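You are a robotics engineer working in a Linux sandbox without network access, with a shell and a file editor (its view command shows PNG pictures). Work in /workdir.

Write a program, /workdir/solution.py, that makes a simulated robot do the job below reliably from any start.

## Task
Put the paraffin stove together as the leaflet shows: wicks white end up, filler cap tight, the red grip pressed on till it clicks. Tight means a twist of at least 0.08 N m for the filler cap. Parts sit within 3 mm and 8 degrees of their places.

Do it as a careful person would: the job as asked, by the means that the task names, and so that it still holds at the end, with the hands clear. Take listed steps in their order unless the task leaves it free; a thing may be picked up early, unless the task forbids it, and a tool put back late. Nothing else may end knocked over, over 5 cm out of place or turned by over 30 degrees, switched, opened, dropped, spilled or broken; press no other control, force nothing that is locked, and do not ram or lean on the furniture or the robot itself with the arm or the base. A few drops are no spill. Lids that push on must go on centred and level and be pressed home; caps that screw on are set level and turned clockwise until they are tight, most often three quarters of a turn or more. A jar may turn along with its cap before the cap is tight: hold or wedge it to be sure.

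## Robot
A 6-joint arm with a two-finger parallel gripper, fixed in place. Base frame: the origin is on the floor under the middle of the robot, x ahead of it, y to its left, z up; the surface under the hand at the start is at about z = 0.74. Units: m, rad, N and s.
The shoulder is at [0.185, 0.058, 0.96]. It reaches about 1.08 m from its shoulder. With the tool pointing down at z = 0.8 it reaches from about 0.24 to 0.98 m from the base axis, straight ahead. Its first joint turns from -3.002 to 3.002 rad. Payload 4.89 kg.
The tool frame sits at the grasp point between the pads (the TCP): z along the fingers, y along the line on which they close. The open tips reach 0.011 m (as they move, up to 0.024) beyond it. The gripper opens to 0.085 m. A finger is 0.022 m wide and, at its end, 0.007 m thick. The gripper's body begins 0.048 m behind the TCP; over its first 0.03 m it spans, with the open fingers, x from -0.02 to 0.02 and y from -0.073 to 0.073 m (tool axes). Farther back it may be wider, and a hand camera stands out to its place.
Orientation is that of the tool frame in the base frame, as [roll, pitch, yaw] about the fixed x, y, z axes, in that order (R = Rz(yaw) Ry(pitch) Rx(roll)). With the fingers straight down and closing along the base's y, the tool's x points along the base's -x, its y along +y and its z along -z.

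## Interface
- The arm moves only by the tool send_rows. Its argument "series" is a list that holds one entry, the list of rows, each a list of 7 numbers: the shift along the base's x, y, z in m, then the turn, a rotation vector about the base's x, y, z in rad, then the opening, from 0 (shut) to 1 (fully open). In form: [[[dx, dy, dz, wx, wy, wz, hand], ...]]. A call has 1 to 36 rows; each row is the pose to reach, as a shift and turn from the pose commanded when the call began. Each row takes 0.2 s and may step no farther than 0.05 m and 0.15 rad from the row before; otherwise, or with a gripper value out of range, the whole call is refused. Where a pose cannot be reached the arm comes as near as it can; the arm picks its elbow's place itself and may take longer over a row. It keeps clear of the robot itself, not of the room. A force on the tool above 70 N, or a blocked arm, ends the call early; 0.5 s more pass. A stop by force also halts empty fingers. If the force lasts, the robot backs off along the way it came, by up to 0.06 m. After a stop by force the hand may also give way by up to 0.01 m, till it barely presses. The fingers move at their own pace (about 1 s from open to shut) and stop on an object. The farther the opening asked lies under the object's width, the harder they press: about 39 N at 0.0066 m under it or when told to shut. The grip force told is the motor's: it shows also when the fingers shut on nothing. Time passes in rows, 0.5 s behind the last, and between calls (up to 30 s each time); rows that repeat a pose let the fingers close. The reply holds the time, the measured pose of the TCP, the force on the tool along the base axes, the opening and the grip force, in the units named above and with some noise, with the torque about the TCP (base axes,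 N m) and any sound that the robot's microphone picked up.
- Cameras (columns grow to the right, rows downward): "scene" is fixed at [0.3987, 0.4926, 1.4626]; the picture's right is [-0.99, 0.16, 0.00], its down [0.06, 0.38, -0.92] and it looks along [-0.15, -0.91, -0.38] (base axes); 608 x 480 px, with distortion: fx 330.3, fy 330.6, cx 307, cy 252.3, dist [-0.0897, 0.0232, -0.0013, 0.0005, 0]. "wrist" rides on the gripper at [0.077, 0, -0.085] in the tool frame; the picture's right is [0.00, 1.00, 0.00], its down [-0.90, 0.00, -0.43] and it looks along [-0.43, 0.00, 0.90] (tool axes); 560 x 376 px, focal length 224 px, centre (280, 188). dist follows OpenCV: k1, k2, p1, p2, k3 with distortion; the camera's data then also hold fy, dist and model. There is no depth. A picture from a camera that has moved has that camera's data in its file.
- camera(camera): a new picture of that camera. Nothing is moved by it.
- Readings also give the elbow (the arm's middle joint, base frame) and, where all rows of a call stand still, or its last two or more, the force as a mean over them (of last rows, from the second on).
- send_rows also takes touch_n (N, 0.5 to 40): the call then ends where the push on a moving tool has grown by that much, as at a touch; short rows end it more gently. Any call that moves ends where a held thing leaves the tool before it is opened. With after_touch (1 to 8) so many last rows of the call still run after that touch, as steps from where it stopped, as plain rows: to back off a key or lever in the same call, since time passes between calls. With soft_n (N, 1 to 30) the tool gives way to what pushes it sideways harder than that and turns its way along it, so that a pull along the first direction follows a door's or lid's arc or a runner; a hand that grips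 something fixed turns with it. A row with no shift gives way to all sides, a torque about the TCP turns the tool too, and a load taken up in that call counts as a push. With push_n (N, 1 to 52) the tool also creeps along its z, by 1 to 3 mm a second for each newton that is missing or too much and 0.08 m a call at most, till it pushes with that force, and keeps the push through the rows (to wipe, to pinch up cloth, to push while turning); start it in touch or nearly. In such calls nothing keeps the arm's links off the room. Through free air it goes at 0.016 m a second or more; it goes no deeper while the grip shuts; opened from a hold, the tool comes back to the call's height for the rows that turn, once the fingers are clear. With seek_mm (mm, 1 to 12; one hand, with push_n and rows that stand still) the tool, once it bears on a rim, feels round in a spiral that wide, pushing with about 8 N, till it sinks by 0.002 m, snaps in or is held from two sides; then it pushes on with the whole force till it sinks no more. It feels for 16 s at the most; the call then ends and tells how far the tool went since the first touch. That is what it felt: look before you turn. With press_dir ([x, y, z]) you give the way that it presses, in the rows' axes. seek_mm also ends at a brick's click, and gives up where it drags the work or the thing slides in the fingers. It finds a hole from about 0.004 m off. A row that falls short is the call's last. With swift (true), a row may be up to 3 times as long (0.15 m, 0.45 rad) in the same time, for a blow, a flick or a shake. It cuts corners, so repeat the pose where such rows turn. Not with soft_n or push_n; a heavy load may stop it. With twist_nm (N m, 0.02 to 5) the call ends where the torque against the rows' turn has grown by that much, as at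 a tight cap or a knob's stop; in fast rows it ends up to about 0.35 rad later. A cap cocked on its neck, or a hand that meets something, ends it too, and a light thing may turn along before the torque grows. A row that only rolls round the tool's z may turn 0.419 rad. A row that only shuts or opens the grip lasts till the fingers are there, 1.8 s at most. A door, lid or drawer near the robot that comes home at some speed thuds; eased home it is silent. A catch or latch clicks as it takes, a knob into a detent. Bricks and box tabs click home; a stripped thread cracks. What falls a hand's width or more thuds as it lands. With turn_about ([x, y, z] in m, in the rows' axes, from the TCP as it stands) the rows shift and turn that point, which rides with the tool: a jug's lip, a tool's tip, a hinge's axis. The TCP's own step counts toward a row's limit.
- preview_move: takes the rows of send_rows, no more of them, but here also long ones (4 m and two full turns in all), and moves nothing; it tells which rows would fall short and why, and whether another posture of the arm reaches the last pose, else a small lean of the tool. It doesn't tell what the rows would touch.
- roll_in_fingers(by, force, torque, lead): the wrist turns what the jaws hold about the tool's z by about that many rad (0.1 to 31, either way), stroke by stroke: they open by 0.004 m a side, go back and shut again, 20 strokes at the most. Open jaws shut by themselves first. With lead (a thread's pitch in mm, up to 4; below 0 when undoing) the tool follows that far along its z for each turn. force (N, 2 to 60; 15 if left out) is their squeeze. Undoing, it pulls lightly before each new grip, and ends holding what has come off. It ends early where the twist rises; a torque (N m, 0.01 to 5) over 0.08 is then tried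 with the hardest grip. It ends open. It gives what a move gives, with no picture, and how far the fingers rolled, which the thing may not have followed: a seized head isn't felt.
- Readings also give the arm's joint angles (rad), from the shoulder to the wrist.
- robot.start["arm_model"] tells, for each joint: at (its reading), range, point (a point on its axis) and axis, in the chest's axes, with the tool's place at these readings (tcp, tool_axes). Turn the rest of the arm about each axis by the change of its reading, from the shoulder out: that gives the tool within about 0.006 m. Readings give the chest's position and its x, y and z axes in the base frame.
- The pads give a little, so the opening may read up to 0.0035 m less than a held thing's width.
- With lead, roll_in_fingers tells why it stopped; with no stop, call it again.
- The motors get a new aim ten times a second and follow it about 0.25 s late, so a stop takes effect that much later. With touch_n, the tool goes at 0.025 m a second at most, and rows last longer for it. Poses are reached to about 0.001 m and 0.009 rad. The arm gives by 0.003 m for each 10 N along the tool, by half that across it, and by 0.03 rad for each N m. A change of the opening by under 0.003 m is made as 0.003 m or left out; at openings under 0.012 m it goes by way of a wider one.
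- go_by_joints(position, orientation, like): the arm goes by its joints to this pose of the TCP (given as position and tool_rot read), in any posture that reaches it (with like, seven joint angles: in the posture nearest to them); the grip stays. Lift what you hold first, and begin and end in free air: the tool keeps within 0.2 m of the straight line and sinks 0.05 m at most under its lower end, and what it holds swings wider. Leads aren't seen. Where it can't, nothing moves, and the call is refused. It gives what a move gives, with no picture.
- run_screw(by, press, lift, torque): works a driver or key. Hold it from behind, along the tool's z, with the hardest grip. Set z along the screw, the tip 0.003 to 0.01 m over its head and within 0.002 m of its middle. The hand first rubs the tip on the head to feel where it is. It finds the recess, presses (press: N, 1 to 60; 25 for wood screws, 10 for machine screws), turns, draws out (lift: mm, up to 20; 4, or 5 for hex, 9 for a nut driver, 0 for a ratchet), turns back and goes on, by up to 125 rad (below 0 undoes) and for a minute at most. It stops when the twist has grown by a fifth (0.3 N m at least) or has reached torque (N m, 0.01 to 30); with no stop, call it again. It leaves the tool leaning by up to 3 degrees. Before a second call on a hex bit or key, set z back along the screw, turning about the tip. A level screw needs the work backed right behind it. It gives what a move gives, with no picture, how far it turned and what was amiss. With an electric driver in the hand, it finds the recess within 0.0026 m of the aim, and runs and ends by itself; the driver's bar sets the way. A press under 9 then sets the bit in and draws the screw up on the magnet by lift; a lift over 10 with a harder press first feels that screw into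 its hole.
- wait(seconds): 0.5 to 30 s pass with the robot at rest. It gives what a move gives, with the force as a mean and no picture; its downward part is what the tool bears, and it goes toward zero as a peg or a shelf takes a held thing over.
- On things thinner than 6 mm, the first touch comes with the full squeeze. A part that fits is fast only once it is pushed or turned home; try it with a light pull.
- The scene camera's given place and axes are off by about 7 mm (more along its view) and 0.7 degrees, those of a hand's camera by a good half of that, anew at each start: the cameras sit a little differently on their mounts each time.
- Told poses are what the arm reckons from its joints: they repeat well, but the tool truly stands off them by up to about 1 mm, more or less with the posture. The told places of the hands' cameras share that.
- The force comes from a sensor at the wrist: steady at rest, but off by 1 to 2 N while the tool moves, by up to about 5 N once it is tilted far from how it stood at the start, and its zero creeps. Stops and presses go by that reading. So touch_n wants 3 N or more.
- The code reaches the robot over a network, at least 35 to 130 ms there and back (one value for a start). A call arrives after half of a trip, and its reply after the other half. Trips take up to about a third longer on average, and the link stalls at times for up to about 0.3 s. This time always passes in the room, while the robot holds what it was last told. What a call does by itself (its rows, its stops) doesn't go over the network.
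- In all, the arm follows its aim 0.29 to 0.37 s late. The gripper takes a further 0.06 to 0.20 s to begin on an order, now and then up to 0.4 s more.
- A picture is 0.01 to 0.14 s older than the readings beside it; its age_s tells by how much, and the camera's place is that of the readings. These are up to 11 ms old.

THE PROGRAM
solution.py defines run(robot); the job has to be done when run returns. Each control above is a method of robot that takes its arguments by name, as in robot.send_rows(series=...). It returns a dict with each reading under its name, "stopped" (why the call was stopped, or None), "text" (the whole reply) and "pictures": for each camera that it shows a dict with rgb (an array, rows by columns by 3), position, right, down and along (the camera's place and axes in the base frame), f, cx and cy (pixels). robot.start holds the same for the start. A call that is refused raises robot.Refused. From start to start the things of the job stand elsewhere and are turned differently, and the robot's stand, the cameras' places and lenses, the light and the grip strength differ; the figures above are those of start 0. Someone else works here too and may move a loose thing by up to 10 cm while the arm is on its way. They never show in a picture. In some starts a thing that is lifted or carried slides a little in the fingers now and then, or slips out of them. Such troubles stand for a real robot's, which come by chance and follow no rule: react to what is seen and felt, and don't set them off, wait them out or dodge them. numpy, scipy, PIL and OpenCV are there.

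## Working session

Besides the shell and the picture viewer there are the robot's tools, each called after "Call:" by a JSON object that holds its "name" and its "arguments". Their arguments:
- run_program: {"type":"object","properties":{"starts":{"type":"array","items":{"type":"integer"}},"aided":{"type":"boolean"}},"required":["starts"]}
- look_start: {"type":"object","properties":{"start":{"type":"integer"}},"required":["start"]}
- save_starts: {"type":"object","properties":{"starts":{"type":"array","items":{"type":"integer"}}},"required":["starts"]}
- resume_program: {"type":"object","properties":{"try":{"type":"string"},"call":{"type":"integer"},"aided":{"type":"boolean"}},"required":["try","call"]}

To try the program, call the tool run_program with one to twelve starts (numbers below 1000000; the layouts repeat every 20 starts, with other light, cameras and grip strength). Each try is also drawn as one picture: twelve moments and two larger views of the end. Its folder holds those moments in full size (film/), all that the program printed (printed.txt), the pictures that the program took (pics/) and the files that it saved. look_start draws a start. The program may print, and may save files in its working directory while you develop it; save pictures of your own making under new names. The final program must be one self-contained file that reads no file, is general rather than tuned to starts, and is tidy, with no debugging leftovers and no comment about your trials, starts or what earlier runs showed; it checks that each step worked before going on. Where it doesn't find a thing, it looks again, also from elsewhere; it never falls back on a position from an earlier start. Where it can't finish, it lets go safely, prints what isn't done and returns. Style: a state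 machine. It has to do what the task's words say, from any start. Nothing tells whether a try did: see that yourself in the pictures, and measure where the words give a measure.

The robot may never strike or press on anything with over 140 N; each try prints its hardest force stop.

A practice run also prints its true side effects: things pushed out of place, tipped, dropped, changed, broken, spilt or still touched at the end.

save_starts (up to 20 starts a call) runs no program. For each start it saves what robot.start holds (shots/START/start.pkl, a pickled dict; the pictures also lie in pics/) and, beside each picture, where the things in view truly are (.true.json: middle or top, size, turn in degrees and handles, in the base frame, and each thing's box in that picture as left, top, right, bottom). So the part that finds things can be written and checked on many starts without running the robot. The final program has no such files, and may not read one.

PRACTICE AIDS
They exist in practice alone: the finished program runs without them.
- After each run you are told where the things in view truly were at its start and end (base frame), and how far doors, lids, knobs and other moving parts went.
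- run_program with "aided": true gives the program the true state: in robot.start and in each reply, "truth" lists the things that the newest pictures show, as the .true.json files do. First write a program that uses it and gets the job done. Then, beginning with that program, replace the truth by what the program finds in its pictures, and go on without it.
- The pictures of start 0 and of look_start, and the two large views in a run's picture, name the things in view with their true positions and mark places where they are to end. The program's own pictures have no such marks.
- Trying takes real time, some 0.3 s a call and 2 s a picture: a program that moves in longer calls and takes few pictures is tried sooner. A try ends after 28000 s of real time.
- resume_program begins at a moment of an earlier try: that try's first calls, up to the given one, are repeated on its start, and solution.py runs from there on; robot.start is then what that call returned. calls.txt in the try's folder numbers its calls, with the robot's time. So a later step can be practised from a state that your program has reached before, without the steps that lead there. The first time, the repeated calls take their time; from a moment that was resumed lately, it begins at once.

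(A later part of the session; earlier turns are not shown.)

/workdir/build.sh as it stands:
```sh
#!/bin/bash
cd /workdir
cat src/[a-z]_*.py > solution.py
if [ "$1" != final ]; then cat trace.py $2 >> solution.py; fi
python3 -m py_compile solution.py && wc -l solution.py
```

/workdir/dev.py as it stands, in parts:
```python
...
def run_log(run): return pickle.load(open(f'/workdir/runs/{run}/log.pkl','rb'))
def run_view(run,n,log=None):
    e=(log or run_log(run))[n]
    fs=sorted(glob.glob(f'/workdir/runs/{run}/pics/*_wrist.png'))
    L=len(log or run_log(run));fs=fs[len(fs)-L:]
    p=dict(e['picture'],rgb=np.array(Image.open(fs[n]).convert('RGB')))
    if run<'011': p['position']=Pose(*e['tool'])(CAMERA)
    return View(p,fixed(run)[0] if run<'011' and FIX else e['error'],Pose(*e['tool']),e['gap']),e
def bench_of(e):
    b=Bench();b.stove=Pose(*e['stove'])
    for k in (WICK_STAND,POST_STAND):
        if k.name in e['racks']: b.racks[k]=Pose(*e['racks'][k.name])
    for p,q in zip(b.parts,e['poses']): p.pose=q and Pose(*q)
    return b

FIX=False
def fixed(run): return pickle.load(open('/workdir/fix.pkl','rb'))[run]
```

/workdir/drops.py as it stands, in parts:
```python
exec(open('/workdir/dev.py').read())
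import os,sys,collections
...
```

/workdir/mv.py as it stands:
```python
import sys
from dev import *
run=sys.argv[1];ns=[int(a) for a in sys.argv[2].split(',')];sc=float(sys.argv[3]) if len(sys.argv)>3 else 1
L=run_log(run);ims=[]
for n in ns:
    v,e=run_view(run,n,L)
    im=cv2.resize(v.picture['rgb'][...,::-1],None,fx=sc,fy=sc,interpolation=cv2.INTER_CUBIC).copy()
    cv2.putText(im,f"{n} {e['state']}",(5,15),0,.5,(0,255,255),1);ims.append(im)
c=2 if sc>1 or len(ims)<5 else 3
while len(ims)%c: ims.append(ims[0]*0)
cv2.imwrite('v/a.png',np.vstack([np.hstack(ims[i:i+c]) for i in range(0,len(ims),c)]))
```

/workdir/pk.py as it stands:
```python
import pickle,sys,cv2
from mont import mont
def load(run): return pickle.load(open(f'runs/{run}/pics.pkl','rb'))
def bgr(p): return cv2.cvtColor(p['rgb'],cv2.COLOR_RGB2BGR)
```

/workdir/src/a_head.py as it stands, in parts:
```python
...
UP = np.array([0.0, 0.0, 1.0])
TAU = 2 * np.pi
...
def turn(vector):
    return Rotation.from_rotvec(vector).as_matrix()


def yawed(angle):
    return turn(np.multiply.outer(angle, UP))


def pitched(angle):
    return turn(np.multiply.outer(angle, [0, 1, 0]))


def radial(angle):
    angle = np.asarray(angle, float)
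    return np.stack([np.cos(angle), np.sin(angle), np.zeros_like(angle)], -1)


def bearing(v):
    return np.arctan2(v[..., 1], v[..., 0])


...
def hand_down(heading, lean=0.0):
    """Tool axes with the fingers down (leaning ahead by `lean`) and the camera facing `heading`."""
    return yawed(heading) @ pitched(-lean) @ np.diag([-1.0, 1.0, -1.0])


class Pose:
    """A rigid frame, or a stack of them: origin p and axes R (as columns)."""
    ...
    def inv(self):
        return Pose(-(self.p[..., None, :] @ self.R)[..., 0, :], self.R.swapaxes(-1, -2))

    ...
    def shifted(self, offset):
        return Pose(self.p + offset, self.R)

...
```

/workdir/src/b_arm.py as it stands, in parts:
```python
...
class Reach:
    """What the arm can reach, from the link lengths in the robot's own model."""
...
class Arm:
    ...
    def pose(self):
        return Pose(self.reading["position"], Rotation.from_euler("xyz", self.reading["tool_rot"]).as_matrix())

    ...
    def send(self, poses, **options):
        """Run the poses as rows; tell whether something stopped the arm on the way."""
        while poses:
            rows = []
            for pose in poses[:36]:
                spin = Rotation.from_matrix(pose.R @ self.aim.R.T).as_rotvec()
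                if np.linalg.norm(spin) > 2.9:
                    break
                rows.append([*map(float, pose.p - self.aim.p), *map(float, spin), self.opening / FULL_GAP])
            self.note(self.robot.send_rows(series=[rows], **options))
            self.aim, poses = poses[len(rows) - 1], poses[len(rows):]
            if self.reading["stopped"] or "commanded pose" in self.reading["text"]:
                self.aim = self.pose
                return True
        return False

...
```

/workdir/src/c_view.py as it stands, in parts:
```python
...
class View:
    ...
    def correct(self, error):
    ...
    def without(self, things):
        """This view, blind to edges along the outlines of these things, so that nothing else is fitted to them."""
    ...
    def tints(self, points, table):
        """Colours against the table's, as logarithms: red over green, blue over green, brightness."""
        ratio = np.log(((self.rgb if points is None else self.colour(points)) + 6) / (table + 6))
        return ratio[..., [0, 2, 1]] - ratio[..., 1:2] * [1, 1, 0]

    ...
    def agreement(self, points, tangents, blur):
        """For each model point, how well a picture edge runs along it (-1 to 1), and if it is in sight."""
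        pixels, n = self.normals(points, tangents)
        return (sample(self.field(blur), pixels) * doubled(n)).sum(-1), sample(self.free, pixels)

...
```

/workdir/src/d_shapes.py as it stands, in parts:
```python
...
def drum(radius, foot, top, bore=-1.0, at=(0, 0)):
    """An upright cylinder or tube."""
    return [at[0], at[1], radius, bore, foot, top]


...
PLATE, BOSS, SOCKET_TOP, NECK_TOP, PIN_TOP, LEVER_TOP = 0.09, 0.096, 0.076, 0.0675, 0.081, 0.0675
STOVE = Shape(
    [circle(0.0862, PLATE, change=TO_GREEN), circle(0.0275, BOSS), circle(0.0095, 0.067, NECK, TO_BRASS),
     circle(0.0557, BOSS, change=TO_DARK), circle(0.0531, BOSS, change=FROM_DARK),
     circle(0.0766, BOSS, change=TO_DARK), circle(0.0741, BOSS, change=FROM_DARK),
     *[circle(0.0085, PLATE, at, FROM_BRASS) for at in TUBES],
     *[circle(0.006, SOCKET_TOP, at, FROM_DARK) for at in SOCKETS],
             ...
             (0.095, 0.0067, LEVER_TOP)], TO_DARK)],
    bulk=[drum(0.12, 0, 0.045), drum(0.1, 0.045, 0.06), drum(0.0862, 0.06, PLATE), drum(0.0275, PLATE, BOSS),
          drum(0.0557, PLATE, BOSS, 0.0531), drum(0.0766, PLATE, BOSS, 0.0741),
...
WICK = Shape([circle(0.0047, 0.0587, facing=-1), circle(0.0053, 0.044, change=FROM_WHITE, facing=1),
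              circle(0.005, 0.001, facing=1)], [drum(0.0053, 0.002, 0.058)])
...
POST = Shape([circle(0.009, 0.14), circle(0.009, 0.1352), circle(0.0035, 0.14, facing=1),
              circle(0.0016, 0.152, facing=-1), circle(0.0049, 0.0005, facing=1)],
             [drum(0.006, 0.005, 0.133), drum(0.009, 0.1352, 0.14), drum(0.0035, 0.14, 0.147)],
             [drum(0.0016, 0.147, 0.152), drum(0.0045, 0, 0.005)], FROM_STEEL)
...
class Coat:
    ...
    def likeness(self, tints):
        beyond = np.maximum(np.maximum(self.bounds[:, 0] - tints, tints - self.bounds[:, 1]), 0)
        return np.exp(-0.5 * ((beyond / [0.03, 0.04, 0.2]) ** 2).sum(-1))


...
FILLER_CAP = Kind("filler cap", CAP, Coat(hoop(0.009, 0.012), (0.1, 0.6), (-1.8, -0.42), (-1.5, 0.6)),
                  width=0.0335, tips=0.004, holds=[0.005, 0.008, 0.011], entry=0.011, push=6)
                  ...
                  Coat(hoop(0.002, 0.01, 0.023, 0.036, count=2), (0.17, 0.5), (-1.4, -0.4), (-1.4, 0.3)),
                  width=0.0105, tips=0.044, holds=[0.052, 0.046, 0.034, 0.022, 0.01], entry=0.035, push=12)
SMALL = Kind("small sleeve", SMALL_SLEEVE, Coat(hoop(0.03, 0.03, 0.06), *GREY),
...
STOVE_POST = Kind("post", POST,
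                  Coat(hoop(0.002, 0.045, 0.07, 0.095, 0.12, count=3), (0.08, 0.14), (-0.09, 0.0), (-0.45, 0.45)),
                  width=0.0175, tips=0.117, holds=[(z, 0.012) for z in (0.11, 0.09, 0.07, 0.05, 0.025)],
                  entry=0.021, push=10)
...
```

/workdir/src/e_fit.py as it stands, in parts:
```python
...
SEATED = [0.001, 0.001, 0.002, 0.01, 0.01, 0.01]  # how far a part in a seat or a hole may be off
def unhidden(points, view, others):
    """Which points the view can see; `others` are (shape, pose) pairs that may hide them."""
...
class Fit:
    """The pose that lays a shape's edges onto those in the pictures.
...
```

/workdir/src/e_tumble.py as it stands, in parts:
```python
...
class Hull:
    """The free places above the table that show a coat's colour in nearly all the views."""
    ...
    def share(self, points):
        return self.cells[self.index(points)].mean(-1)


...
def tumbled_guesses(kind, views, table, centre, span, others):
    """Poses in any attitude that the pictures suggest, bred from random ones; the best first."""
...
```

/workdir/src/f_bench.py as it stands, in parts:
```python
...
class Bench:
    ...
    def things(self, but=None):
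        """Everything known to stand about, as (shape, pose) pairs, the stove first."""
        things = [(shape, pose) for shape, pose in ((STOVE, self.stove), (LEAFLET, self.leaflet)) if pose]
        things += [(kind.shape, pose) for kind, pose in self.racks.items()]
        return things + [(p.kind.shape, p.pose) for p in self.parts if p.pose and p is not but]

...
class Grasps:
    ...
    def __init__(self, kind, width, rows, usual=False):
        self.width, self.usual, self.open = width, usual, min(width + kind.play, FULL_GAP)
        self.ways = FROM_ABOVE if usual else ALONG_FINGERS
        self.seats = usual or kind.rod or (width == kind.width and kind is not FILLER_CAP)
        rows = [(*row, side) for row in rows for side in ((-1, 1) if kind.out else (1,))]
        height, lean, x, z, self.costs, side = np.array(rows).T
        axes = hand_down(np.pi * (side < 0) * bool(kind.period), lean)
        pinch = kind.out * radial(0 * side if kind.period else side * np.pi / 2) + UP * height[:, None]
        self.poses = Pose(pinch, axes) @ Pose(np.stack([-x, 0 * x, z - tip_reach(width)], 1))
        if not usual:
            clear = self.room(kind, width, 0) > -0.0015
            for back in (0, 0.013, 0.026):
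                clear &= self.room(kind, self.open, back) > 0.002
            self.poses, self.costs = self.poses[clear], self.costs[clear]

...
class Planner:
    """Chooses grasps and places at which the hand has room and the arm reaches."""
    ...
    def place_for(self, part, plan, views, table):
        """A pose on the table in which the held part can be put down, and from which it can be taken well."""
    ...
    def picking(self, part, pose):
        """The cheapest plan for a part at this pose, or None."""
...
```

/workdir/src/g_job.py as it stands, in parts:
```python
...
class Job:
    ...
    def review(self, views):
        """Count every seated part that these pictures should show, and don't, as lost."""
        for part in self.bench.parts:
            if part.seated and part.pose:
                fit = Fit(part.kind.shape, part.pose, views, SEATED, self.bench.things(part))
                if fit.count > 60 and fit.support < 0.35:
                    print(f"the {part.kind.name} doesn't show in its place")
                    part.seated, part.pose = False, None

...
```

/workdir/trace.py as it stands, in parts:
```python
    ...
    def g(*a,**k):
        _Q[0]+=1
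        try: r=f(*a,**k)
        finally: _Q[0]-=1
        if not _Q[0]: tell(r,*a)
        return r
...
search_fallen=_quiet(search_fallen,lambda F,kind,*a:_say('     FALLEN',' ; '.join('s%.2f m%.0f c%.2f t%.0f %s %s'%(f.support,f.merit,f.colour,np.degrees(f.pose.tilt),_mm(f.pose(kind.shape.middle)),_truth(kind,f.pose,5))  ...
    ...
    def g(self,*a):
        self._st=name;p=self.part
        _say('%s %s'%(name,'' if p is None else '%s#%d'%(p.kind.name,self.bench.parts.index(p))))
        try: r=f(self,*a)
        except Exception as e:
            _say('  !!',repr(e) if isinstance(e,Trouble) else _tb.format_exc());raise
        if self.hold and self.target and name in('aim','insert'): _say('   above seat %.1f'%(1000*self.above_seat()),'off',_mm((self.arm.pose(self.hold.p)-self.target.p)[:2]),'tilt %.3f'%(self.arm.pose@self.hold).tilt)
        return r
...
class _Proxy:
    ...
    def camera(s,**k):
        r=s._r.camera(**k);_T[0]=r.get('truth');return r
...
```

View /workdir/v/a.png

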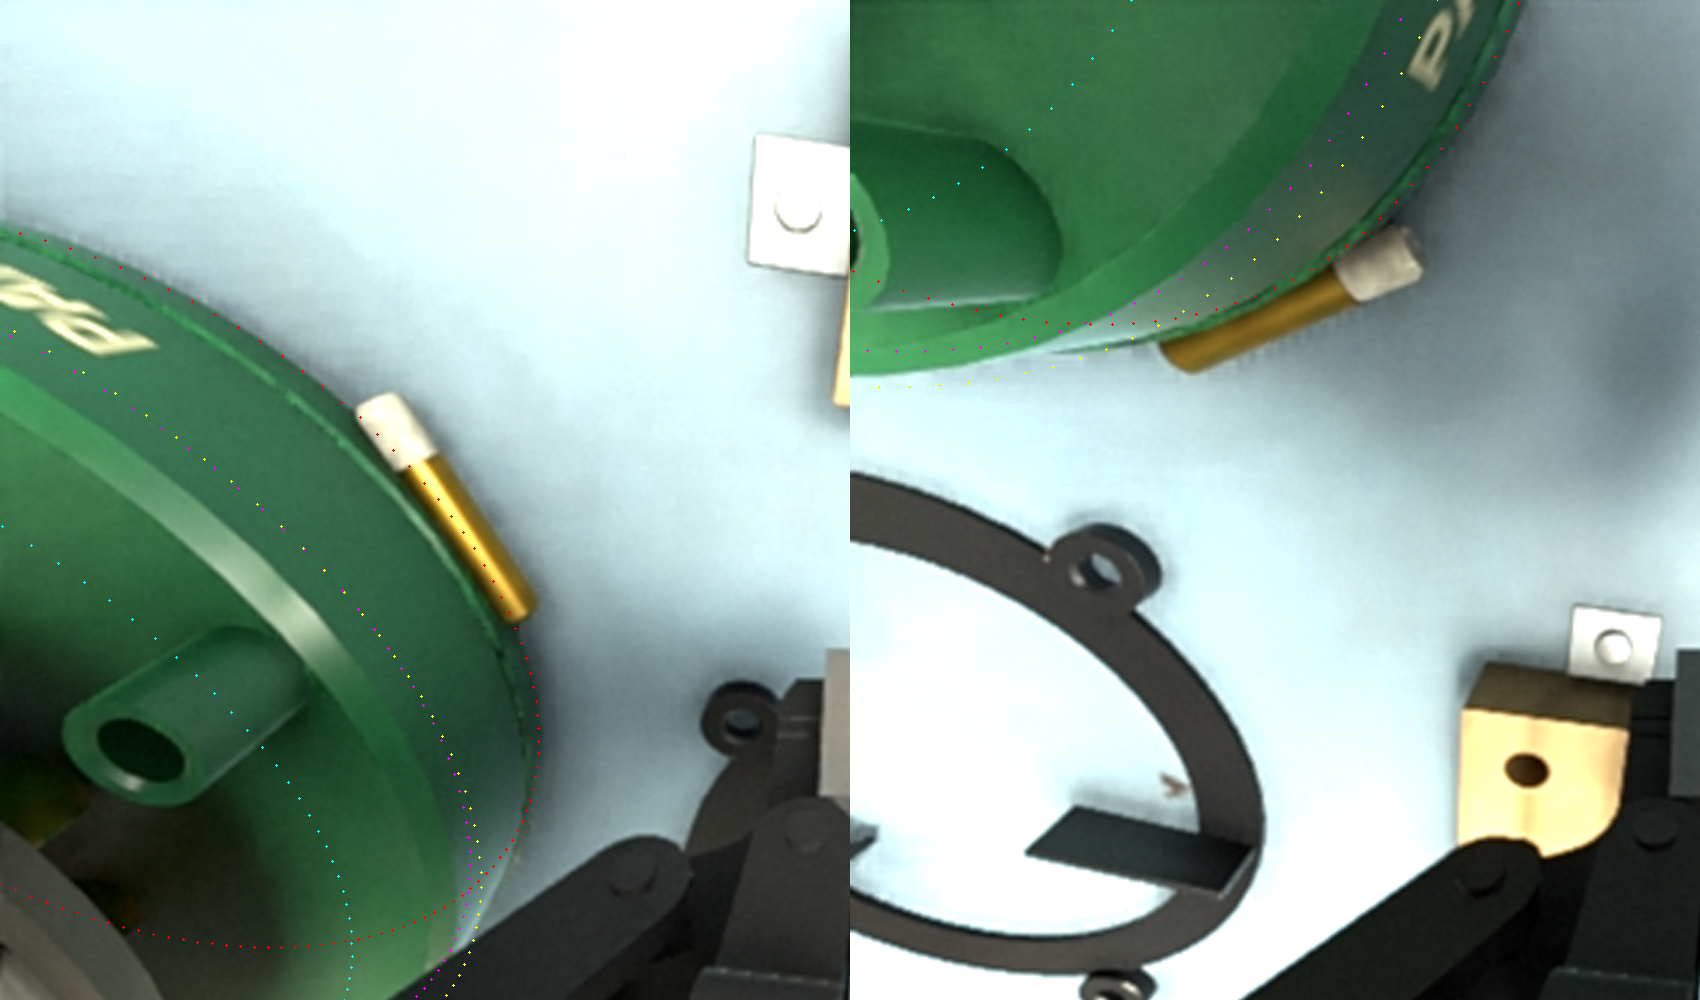

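```bash
cd /workdir && cat > t35.py <<'E'
from dev import *
from scipy.ndimage import maximum_filter
run='012_start53';L=run_log(run)
rs=np.arange(.08,.128,.0005);zs=np.arange(0,.08,.0005);A=np.zeros((len(rs),len(zs)));N=A.copy()
for n in [0,1,2,3,4,5,42,43,44,45,46,47,48,49,50]:
    v,e=run_view(run,n,L);e=L[max(n,8)];S=Pose(*e['stove']);v.correct(e['error'])
    a=np.arange(90)*TAU/90;eye=S.inv()(v.camera.p)
    for i,r in enumerate(rs):
        P=r*radial(a)+zs[:,None,None]*UP
        f,s=v.agreement(S(P.reshape(-1,3)).reshape(P.shape),radial(a+np.pi/2)@S.R.T,1)
        s=s*((radial(a)@eye)>r)
        A[i]+=(f*s).sum(1);N[i]+=s.sum(1)
M=A/(N+20);pk=np.argwhere((M==maximum_filter(M,7)))
for i,j in sorted(pk,key=lambda q:-M[tuple(q)])[:12]: print('r %.1f z %.1f  %.2f'%(1000*rs[i],1000*zs[j],M[i,j]))
E
python3 t35.py; sed -n '/^class View/,$p' src/c_view.py
```

```text
r 118.5 z 5.5  0.50
r 84.5 z 79.5  0.44
r 117.5 z 50.5  0.38
r 83.5 z 67.5  0.33
r 119.0 z 59.5  0.29
r 127.5 z 3.5  0.25
r 93.0 z 77.0  0.21
r 114.5 z 20.0  0.20
r 80.0 z 0.0  0.12
r 92.5 z 15.0  0.11
r 86.5 z 7.0  0.11
r 80.0 z 14.0  0.10
class View:
    """A picture with its camera. `error` corrects the told camera by a shift and a turn."""

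    def __init__(self, picture, error=np.zeros(6), tool=None, gap=FULL_GAP):
        self.picture, self.told, self.tool, self.gap = picture, told_pose(picture), tool, gap
        self.size = np.array(picture["rgb"].shape[1::-1])
        self.rgb = cv2.GaussianBlur(picture["rgb"].astype(np.float32), (0, 0), 0.6)
        self.tone = np.sqrt(self.rgb + 8) * 20
        self.grain = 1.5 + float(np.median(np.linalg.norm(np.diff(self.tone, axis=0), axis=2)))
        self.fields, self.known = {}, None
        self.correct(error)

    def correct(self, error):
        self.error = np.array(error)
        self.camera = self.camera_with(error)
        self.fields.clear()
        self.free = np.ones(self.rgb.shape[:2], np.float32)
        self.free[:3], self.free[-3:], self.free[:, :3], self.free[:, -3:] = 0, 0, 0, 0
        if self.tool is not None:
            for hull in hand_hulls(self.gap):
                corners = np.clip(self.project(self.tool(hull)), -3000, 3000)
                cv2.fillConvexPoly(self.free, cv2.convexHull(np.round(corners).astype(np.int32)), 0)
            self.free = cv2.erode(self.free, np.ones((3, 3)))

    def camera_with(self, error):
        return self.told @ Pose(error[:3], turn(error[3:6]))

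    def project(self, points, error=None):
        camera, error = (self.camera, self.error) if error is None else (self.camera_with(error), error)
        local = (points - camera.p) @ camera.R
        xy = local[..., :2] / np.maximum(local[..., 2:], 1e-3)
        picture = self.picture
        if "dist" in picture:
            k1, k2 = picture["dist"][:2]
            r2 = np.minimum((xy ** 2).sum(-1, keepdims=True), 3)
            xy = xy * (1 + k1 * r2 + k2 * r2 ** 2)
        focal = np.array([picture["f"], picture.get("fy", picture["f"])])
        return xy * focal + [picture["cx"], picture["cy"]]

    def without(self, things):
        """This view, blind to edges along the outlines of these things, so that nothing else is fitted to them."""
        view = View(self.picture, self.error, self.tool, self.gap)
        view.known = np.zeros((*self.free.shape, 2), np.float32)
        for shape, pose in things:
            edges = in_sight(shape, pose, self, [thing for thing in things if thing[1] is not pose])
            ends = [self.project(pose(edges[:, :3] + edges[:, 3:6] * s)) for s in (-0.003, 0.003)]
            for a, b in zip(*ends):
                way = doubled(unit(b - a)[::-1] * [-1, 1])
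                cv2.line(view.known, np.round(a).astype(int), np.round(b).astype(int), way.tolist(), 2)
        return view

    def novel(self, pixels, normals):
        """Whether edges at these places would be other than the known ones."""
        return self.known is None or (sample(self.known, pixels) * doubled(normals)).sum(-1) < 0.6

    def sees(self, points):
        return sample(self.free, self.project(points)) > 0.9

    def colour(self, points):
        return sample(self.rgb, self.project(points))

    def tints(self, points, table):
        """Colours against the table's, as logarithms: red over green, blue over green, brightness."""
        ratio = np.log(((self.rgb if points is None else self.colour(points)) + 6) / (table + 6))
        return ratio[..., [0, 2, 1]] - ratio[..., 1:2] * [1, 1, 0]

    def table_colour(self):
        """The commonest of the cool colours in sight."""
        colours = self.rgb[self.free > 0] + 6
        colours = colours[(colours[:, 2] > 0.95 * colours[:, 0]) & (colours[:, 1] > 60)]
        cells = np.round(np.log(colours[:, ::2] / colours[:, 1:2]) / 0.025) @ [1, 1000]
        values, counts = np.unique(cells, return_counts=True)
        return np.median(colours[cells == values[counts.argmax()]], 0) - 6

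    def field(self, blur):
        """Edge directions as doubled angles, with strong and moderate edges counting nearly alike."""
        if blur not in self.fields:
            smooth = cv2.GaussianBlur(self.tone, (0, 0), 0.5 + 0.25 * blur)
            gx, gy = (cv2.Sobel(smooth, cv2.CV_32F, *d, scale=0.125) for d in ((1, 0), (0, 1)))
            field = doubled(np.stack([gx, gy], -1)).sum(2)
            strength = np.linalg.norm(field, axis=2)
            nearby = cv2.GaussianBlur(cv2.dilate(strength, np.ones((3, 3))), (0, 0), 1.0)
            field *= (self.free / (nearby + 25 + 4 * np.median(strength)))[..., None]
            if self.known is not None:
                field -= self.known * np.maximum((field * self.known).sum(2, keepdims=True), 0)
            self.fields[blur] = cv2.GaussianBlur(field, (0, 0), blur) if blur else field
        return self.fields[blur]

    def normals(self, points, tangents, error=None):
        pixels = self.project(points, error)
        along = unit(self.project(points + 1e-4 * tangents, error) - pixels)
        return pixels, np.stack([-along[..., 1], along[..., 0]], -1)

    def agreement(self, points, tangents, blur):
        """For each model point, how well a picture edge runs along it (-1 to 1), and if it is in sight."""
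        pixels, n = self.normals(points, tangents)
        return (sample(self.field(blur), pixels) * doubled(n)).sum(-1), sample(self.free, pixels)

    def edges_near(self, points, tangents, signs, span, error=None):
        """The picture edge within `span` pixels of each model point: how clear it is, place and normal.

        A row of `signs` that is not zero says how the colour has to change from inside to outside.
        """
        pixels, n = self.normals(points, tangents, error)
        steps = np.arange(-span - 0.5, span + 0.51, 0.25)
        profile = sample(self.tone, pixels[:, None] + n[:, None] * steps[:, None])
        slope, steps = profile[:, 4:] - profile[:, :-4], steps[2:-2]
        strength = np.where(signs.any(1)[:, None], (slope * signs[:, None]).sum(2), np.linalg.norm(slope, axis=2))
        peak = (strength[:, 1:-1] >= strength[:, :-2]) & (strength[:, 1:-1] > strength[:, 2:])
        merit = np.where(peak, strength[:, 1:-1], 0) * np.exp(-0.7 * (steps[1:-1] / span) ** 2)
        best, rows = merit.argmax(1) + 1, np.arange(len(points))
        before, top, after = (strength[rows, best + k] for k in (-1, 0, 1))
        offset = steps[best] + 0.125 * np.clip((before - after) / np.minimum(before - 2 * top + after, -1e-6), -1, 1)
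        places = pixels + n * offset[:, None]
        found = (merit.max(1) > 0) & (sample(self.free, places) > 0.9) & self.novel(places, n)
        return found * np.clip(top / self.grain - 1, 0, 1), places, n
```

```bash
cd /workdir && cat > t36.py <<'E'
import pickle,glob,collections,numpy as np
for d in sorted(glob.glob('runs/01[0-9]_*')):
    try: L=pickle.load(open(d+'/log.pkl','rb'))
    except: continue
    s=collections.OrderedDict()
    for e in L:
        T=e.get('truth')
        if not T: continue
        T=T['things'] if isinstance(T,dict) else T
        for t in T:
            if t['name']=='stove post' and abs(t['centre'][2]-.871)<.003 and t.get('tilt'): s.setdefault((tuple(t['centre']),t['tilt']),[]).append(e['n'])
    if s: print(d,[(k[1],v[0],v[-1],L[v[0]]['state'],L[v[0]]['part']) for k,v in s.items()])
E
python3 t36.py; n=$(grep -n "INDUCED" runs/012_start53/trace.txt | tail -1 | cut -d: -f1); sed -n "$((n-6)),+62p" runs/012_start53/trace.txt | grep -v "  t[0-9]" | cut -c1-170;  python3 mv.py 012_start53 180,181,182,183 1
```

```text
runs/012_start53 [(3, 148, 188, 'hunt', 17)]
lift pot ring#17
carry pot ring#17
  !! Trouble('INDUCED DROP')
recover pot ring#17
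inspect pot ring#17
hunt pot ring#17
   pic 148
   pic 149
   pic 150
   pic 151
   pic 152
     fit ASSEMBLY sup 0.60 3424 [-0.6 -0.4 0.0 0.0 0.0 1.7] 
     fit ASSEMBLY sup 0.61 3413 [-0.7 -0.4 0.0 0.0 0.0 2.8] 
     FALLEN s0.77 m225 c0.77 t66 [664.6 -504.5 886.6] (true [3.4 -9.5 5.4] t66)
inspect pot ring#17
   pic 153
   pic 154
   pic 155
   pic 156
     fit ASSEMBLY sup 0.61 3115 [-0.5 -0.3 0.0 0.0 0.0 0.9] 
     fit ASSEMBLY sup 0.62 3115 [-0.6 -0.4 0.0 0.0 0.0 1.4] 
     FALLEN s0.80 m115 c0.70 t66 [664.5 -504.6 886.7] (true [3.5 -9.4 5.3] t66)
find_part post#15
inspect post#15
   pic 157
   pic 158
   pic 159
   pic 160
     fit ASSEMBLY sup 0.68 2003 [-0.6 -0.4 0.0 0.0 0.0 1.3] 
     fit ASSEMBLY sup 0.69 1995 [-0.7 -0.4 0.0 0.0 0.0 2.3] 
     fit POST sup 0.35 275 [-0.6 -1.0 0.5 -3.6 -2.6 -0.0] 
     colour 1.00
     FALLEN s0.60 m1 c0.71 t112 [728.4 -655.3 899.6] (true [-65.4 33.3 -28.6] t0)
inspect post#15
hunt post#15
   pic 161
   pic 162
   pic 163
```

View /workdir/v/a.png

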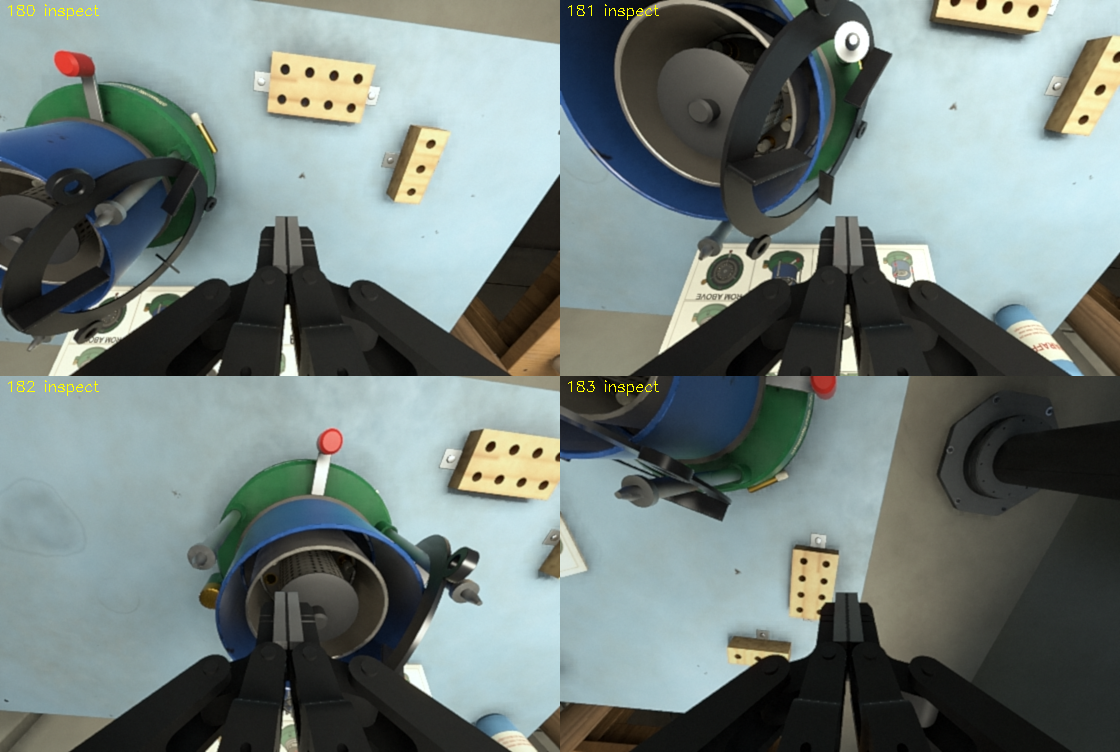

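```bash
cd /workdir && cat > ed.py <<'E'
import sys
def rep(f,a,b,n=1):
    s=open('/workdir/src/'+f).read()
    assert s.count(a)==n,(f,a,s.count(a))
    open('/workdir/src/'+f,'w').write(s.replace(a,b))
E
python3 - <<'E'
from ed import rep
rep('b_arm.py','''            if self.reading["stopped"] or "commanded pose" in self.reading["text"]:''',
'''            if self.reading["stopped"] or any(words in self.reading["text"] for words in ("commanded pose", "short by")):''')
rep('d_shapes.py','bulk=[drum(0.12, 0, 0.045), drum(0.1, 0.045, 0.06), drum(0.0862, 0.06, PLATE), drum(0.0275, PLATE, BOSS),',
 'bulk=[drum(0.1175, 0, 0.055), drum(0.0862, 0.055, PLATE), drum(0.0275, PLATE, BOSS),')
rep('d_shapes.py','''width=0.0105, tips=0.044, holds=[0.052, 0.046, 0.034, 0.022, 0.01], entry=0.035, push=12)''',
'''width=0.0105, tips=0.044, holds=[0.052, 0.046, 0.034, 0.022, 0.01, (0.03, 0.059)], entry=0.035,
                  push=12)''')
rep('f_bench.py','''        self.seats = usual or kind.rod or (width == kind.width and kind is not FILLER_CAP)
        rows = [(*row, side) for row in rows for side in ((-1, 1) if kind.out else (1,))]
        height, lean, x, z, self.costs, side = np.array(rows).T
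        axes = hand_down(np.pi * (side < 0) * bool(kind.period), lean)
''','''        by_ends = kind.rod and width > kind.size
        self.seats = usual or (not by_ends if kind.rod else width == kind.width and kind is not FILLER_CAP)
        rows = [(*row, side) for row in rows for side in ((-1, 1) if kind.out else (1,))
                if not by_ends or abs(np.cos(row[1])) < 0.01]
        height, lean, x, z, self.costs, side = np.array(rows).T
        axes = hand_down(np.pi * (side < 0) * bool(kind.period), lean) @ yawed(by_ends * np.pi / 2)
        self.costs += 4 * by_ends
''')
rep('g_job.py','''                fit = Fit(part.kind.shape, part.pose, views, SEATED, self.bench.things(part))
                if fit.count > 60 and fit.support < 0.35:
''','''                leans = [np.zeros(3), *0.045 * radial(np.arange(8 * (part.kind is STOVE_POST)) * TAU / 8)]
                fits = (Fit(part.kind.shape, part.pose @ Pose(R=turn(lean)), views, SEATED, self.bench.things(part))
                        for lean in leans)
                if all(fit.count > 60 and fit.support < 0.35 for fit in fits):
''')
E
grep -n "short by" -r runs/01*/trace.txt | cut -c1-260 | head
python3 - <<'E'
import re
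s=open('/workdir/dev.py').read()
s=s.replace("    for p,q in zip(b.parts,e['poses']): p.pose=q and Pose(*q)\n","    for p,q in zip(b.parts,e['poses']): p.pose=q and Pose(*q)\n    for p,q in zip(b.parts,e.get('seated',())): p.seated=q\n    if e.get('leaflet'): b.leaflet=Pose(*e['leaflet'])\n")
open('/workdir/dev.py','w').write(s)
E
cat > t37.py <<'E'
from dev import *
run='012_start53';L=run_log(run)
e=L[47];b=bench_of(e);V=[run_view(run,n,L)[0] for n in (47,48,49,50)];part=b.parts[4];part.pose=None
f=search_fallen(part.kind,V,e['table'],np.array([.617,-.431,b.level]),.1,b.things(),[],[],.55)[0]
P=Planner(b,Reach(pickle.load(open('shots/13/start.pkl','rb'))));part.pose=f.pose
p=P.picking(part,f.pose);pick=p.pose@p.grasp
print(p.cost,p.family.width,p.direct,pick.p,pick.R,f.pose(WICK.middle),f.pose.axis)
q=P.place_for(part,p,V,e['table']);print(q.p,np.degrees(q.tilt))
for ns in ((153,154,155,156),(148,149,150,151,152),(180,181,182,183)):
    V=[run_view(run,n,L)[0] for n in ns];b=bench_of(L[153]);part=b.parts[15]
    print([round(Fit(POST,part.pose@Pose(R=turn(l)),V,SEATED,b.things(part)).support,2) for l in [np.zeros(3),*0.045*radial(np.arange(8)*TAU/8)]])
    part.pose=part.pose.shifted([.02,.02,0])
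    print('absent',[round(Fit(POST,part.pose@Pose(R=turn(l)),V,SEATED,b.things(part)).support,2) for l in [np.zeros(3),*0.045*radial(np.arange(8)*TAU/8)]])
E
python3 t37.py; python3 t32.py "range(2,10)" 2>&1 | tr '|' '\n' | grep -c NONE
```

```text
runs/011_start51/trace.txt:428:      t412.5 [873.2 -220.2 1119.2] F [-0.1, 0.0, -0.6] gap 30.0 out of reach, approached as far as the arm can: row 3 (row 3: joint 3 at its end (1 is at the shoulder); short by 0.014 m and 0.0 rad)
runs/012_start52/trace.txt:848:      t1109.3 [956.4 -161.4 1072.4] F [0.4, -0.7, -1.6] gap 0.0 out of reach, approached as far as the arm can: row 1 (row 1: joint 3 at its end (1 is at the shoulder); short by 0.011 m and 0.0 rad)
0Traceback (most recent call last):
  File "/workdir/t37.py", line 4, in <module>
    f=search_fallen(part.kind,V,e['table'],np.array([.617,-.431,b.level]),.1,b.things(),[],[],.55)[0]
      ~~~~~~~~~~~~~~~~~~~~~~~~~~~~~~~~~~~~~~~~~~~~~~~~~~~~~~~~~~~~~~~~~~~~~~~~~~~~~~~~~~~~~~~~~~~~^^^
IndexError: list index out of range
```

```bash
cd /workdir && python3 - <<'E'
s=open('t37.py').read()
s=s.replace("f=search_fallen(part.kind,V,e['table'],np.array([.617,-.431,b.level]),.1,b.things(),[],[],.55)[0]",
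"""W=[run_view(run,n,L)[0] for n in range(42,47)];print([L[n]['state'] for n in range(42,47)])
F=search_fallen(part.kind,W,e['table'],np.array([.65,-.38,b.level]),.35,b.things());print([(f.pose(WICK.middle),f.merit) for f in F[:3]])
F=search_fallen(part.kind,V,e['table'],np.array([.617,-.431,b.level]),.1,b.things(),[],[F[0].pose],.55);print([(f.pose(WICK.middle),f.merit) for f in F[:3]]);f=F[0]""")
open('t37.py','w').write(s)
E
python3 t37.py
```

```text
['hunt', 'hunt', 'hunt', 'hunt', 'hunt']
[(array([ 0.6179, -0.4308,  0.745 ]), 33.296416825818504), (array([ 0.8432, -0.2555,  0.7672]), 9.126172843076768), (array([ 0.8479, -0.228 ,  0.7849]), 3.6844497917720203)]
[(array([ 0.6171, -0.4309,  0.7454]), 22.062164372272324)]
25.85787776662165 0.059 False [ 0.6196 -0.4193  0.7585] [[ 0.2593  0.9616 -0.0901]
 [ 0.9305 -0.2737 -0.2435]
 [-0.2588 -0.0207 -0.9657]] [ 0.6171 -0.4309  0.7454] [-0.9616  0.2737  0.0207]
[ 0.5476 -0.3636  0.7443] 89.99999999999999
[0.4, 0.31, 0.38, 0.34, 0.48, 0.71, 0.47, 0.32, 0.29]
absent [0.15, 0.2, 0.18, 0.18, 0.14, 0.14, 0.18, 0.16, 0.13]
[0.3, 0.31, 0.29, 0.36, 0.63, 0.73, 0.34, 0.3, 0.34]
absent [0.18, 0.14, 0.2, 0.21, 0.21, 0.21, 0.19, 0.15, 0.18]
[0.34, 0.3, 0.3, 0.35, 0.42, 0.7, 0.29, 0.3, 0.32]
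absent [0.08, 0.08, 0.12, 0.12, 0.1, 0.07, 0.1, 0.09, 0.1]
```

```bash
cd /workdir && cat > t38.py <<'E'
from dev import *
run='012_start53';L=run_log(run)
e=L[47];b=bench_of(e);V=[run_view(run,n,L)[0] for n in (47,48,49,50)];part=b.parts[4];part.pose=None;K=part.kind;O=b.things();tb=e['table']
ax=np.array([-0.9616,0.2737,0.0207]);mid=np.array([0.6171,-0.4309,0.7454])
po=Pose(mid-.029*ax,yawed(bearing(ax))@pitched(np.pi/2))
for c in K.coats:
    for v in V: print(c.likeness(v.tints(po(c.points),tb)).round(1),v.tints(po(c.points),tb).mean(0).round(2),unhidden(po(c.points),v,O)*1)
    H=Hull(c,V,tb,np.array([.617,-.431,b.level]),.1,O);print(len(H.places),H.share(po(c.points)))
G=tumbled_guesses(K,[v.without(O) for v in V],tb,np.array([.617,-.431,b.level]),.1,O)
print(len(G),[np.linalg.norm(g(WICK.middle)-mid).round(3) for g in G[:30]])
E
python3 t38.py
```

```text
[1. 1. 1. 1. 1. 1.] [ 0.14 -0.16  0.09] [1 1 1 1 1 1]
[1.  0.1 0.3 1.  1.  1. ] [ 0.1  -0.19  0.16] [1 1 1 1 1 1]
[0. 0. 0. 0. 0. 0.] [-0.49 -0.45 -0.12] [0 0 0 0 0 0]
[1.  0.7 0.5 0.9 1.  1. ] [ 0.14 -0.18 -0.49] [1 1 1 1 1 1]
1965 1.0
[1. 1. 1. 1. 1. 1.] [ 0.33 -0.91 -0.29] [1 1 1 1 1 1]
[0.  0.1 0.  0.  0.  0. ] [-0.02 -0.41  0.07] [1 1 0 1 1 1]
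[0. 0. 0. 0. 0. 0.] [-0.5  -0.44 -0.3 ] [0 0 0 0 0 0]
[1. 1. 0. 1. 1. 1.] [ 0.24 -0.91 -0.93] [1 1 1 1 1 1]
245 0.8333333333333334
200 [np.float64(0.119), np.float64(0.12), np.float64(0.12), np.float64(0.119), np.float64(0.119), np.float64(0.12), np.float64(0.118), np.float64(0.12), np.float64(0.106), np.float64(0.111), np.float64(0.116), np.float64(0.121), np.float64(0.122), np.float64(0.11), np.float64(0.106), np.float64(0.117), np.float64(0.122), np.float64(0.115), np.float64(0.11), np.float64(0.15), np.float64(0.109), np.float64(0.004), np.float64(0.007), np.float64(0.11), np.float64(0.127), np.float64(0.133), np.float64(0.11), np.float64(0.12), np.float64(0.113), np.float64(0.119)]
```

```bash
cd /workdir && cat > sm.sh <<'E'
#!/bin/bash
# short summary of the traces of a batch
for d in runs/$1_*; do echo "== $d"; grep -E '!!|SKIPPED|STOVE MOVED|PLACE|rescue|^hunt' $d/trace.txt | sed -E "s/ +/ /g; s/tcp.*//; s/!! Trouble\(.//; s/.\)$//; s/PLAN cost //; s/INDUCED DROP/DROP/; s/\[[-0-9. ]*\] tilt/t/;s/stopped in row [0-9]*: the held thing left.*/REALSLIP/" | uniq -c | sed -E 's/^ *1 +//; s/^ *([0-9]+) +/\1x /' | cut -c1-110 | tr '\n' '|'; echo; done
E
chmod +x sm.sh; ./build.sh dev y3.py
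```

```text
2017 solution.py
```

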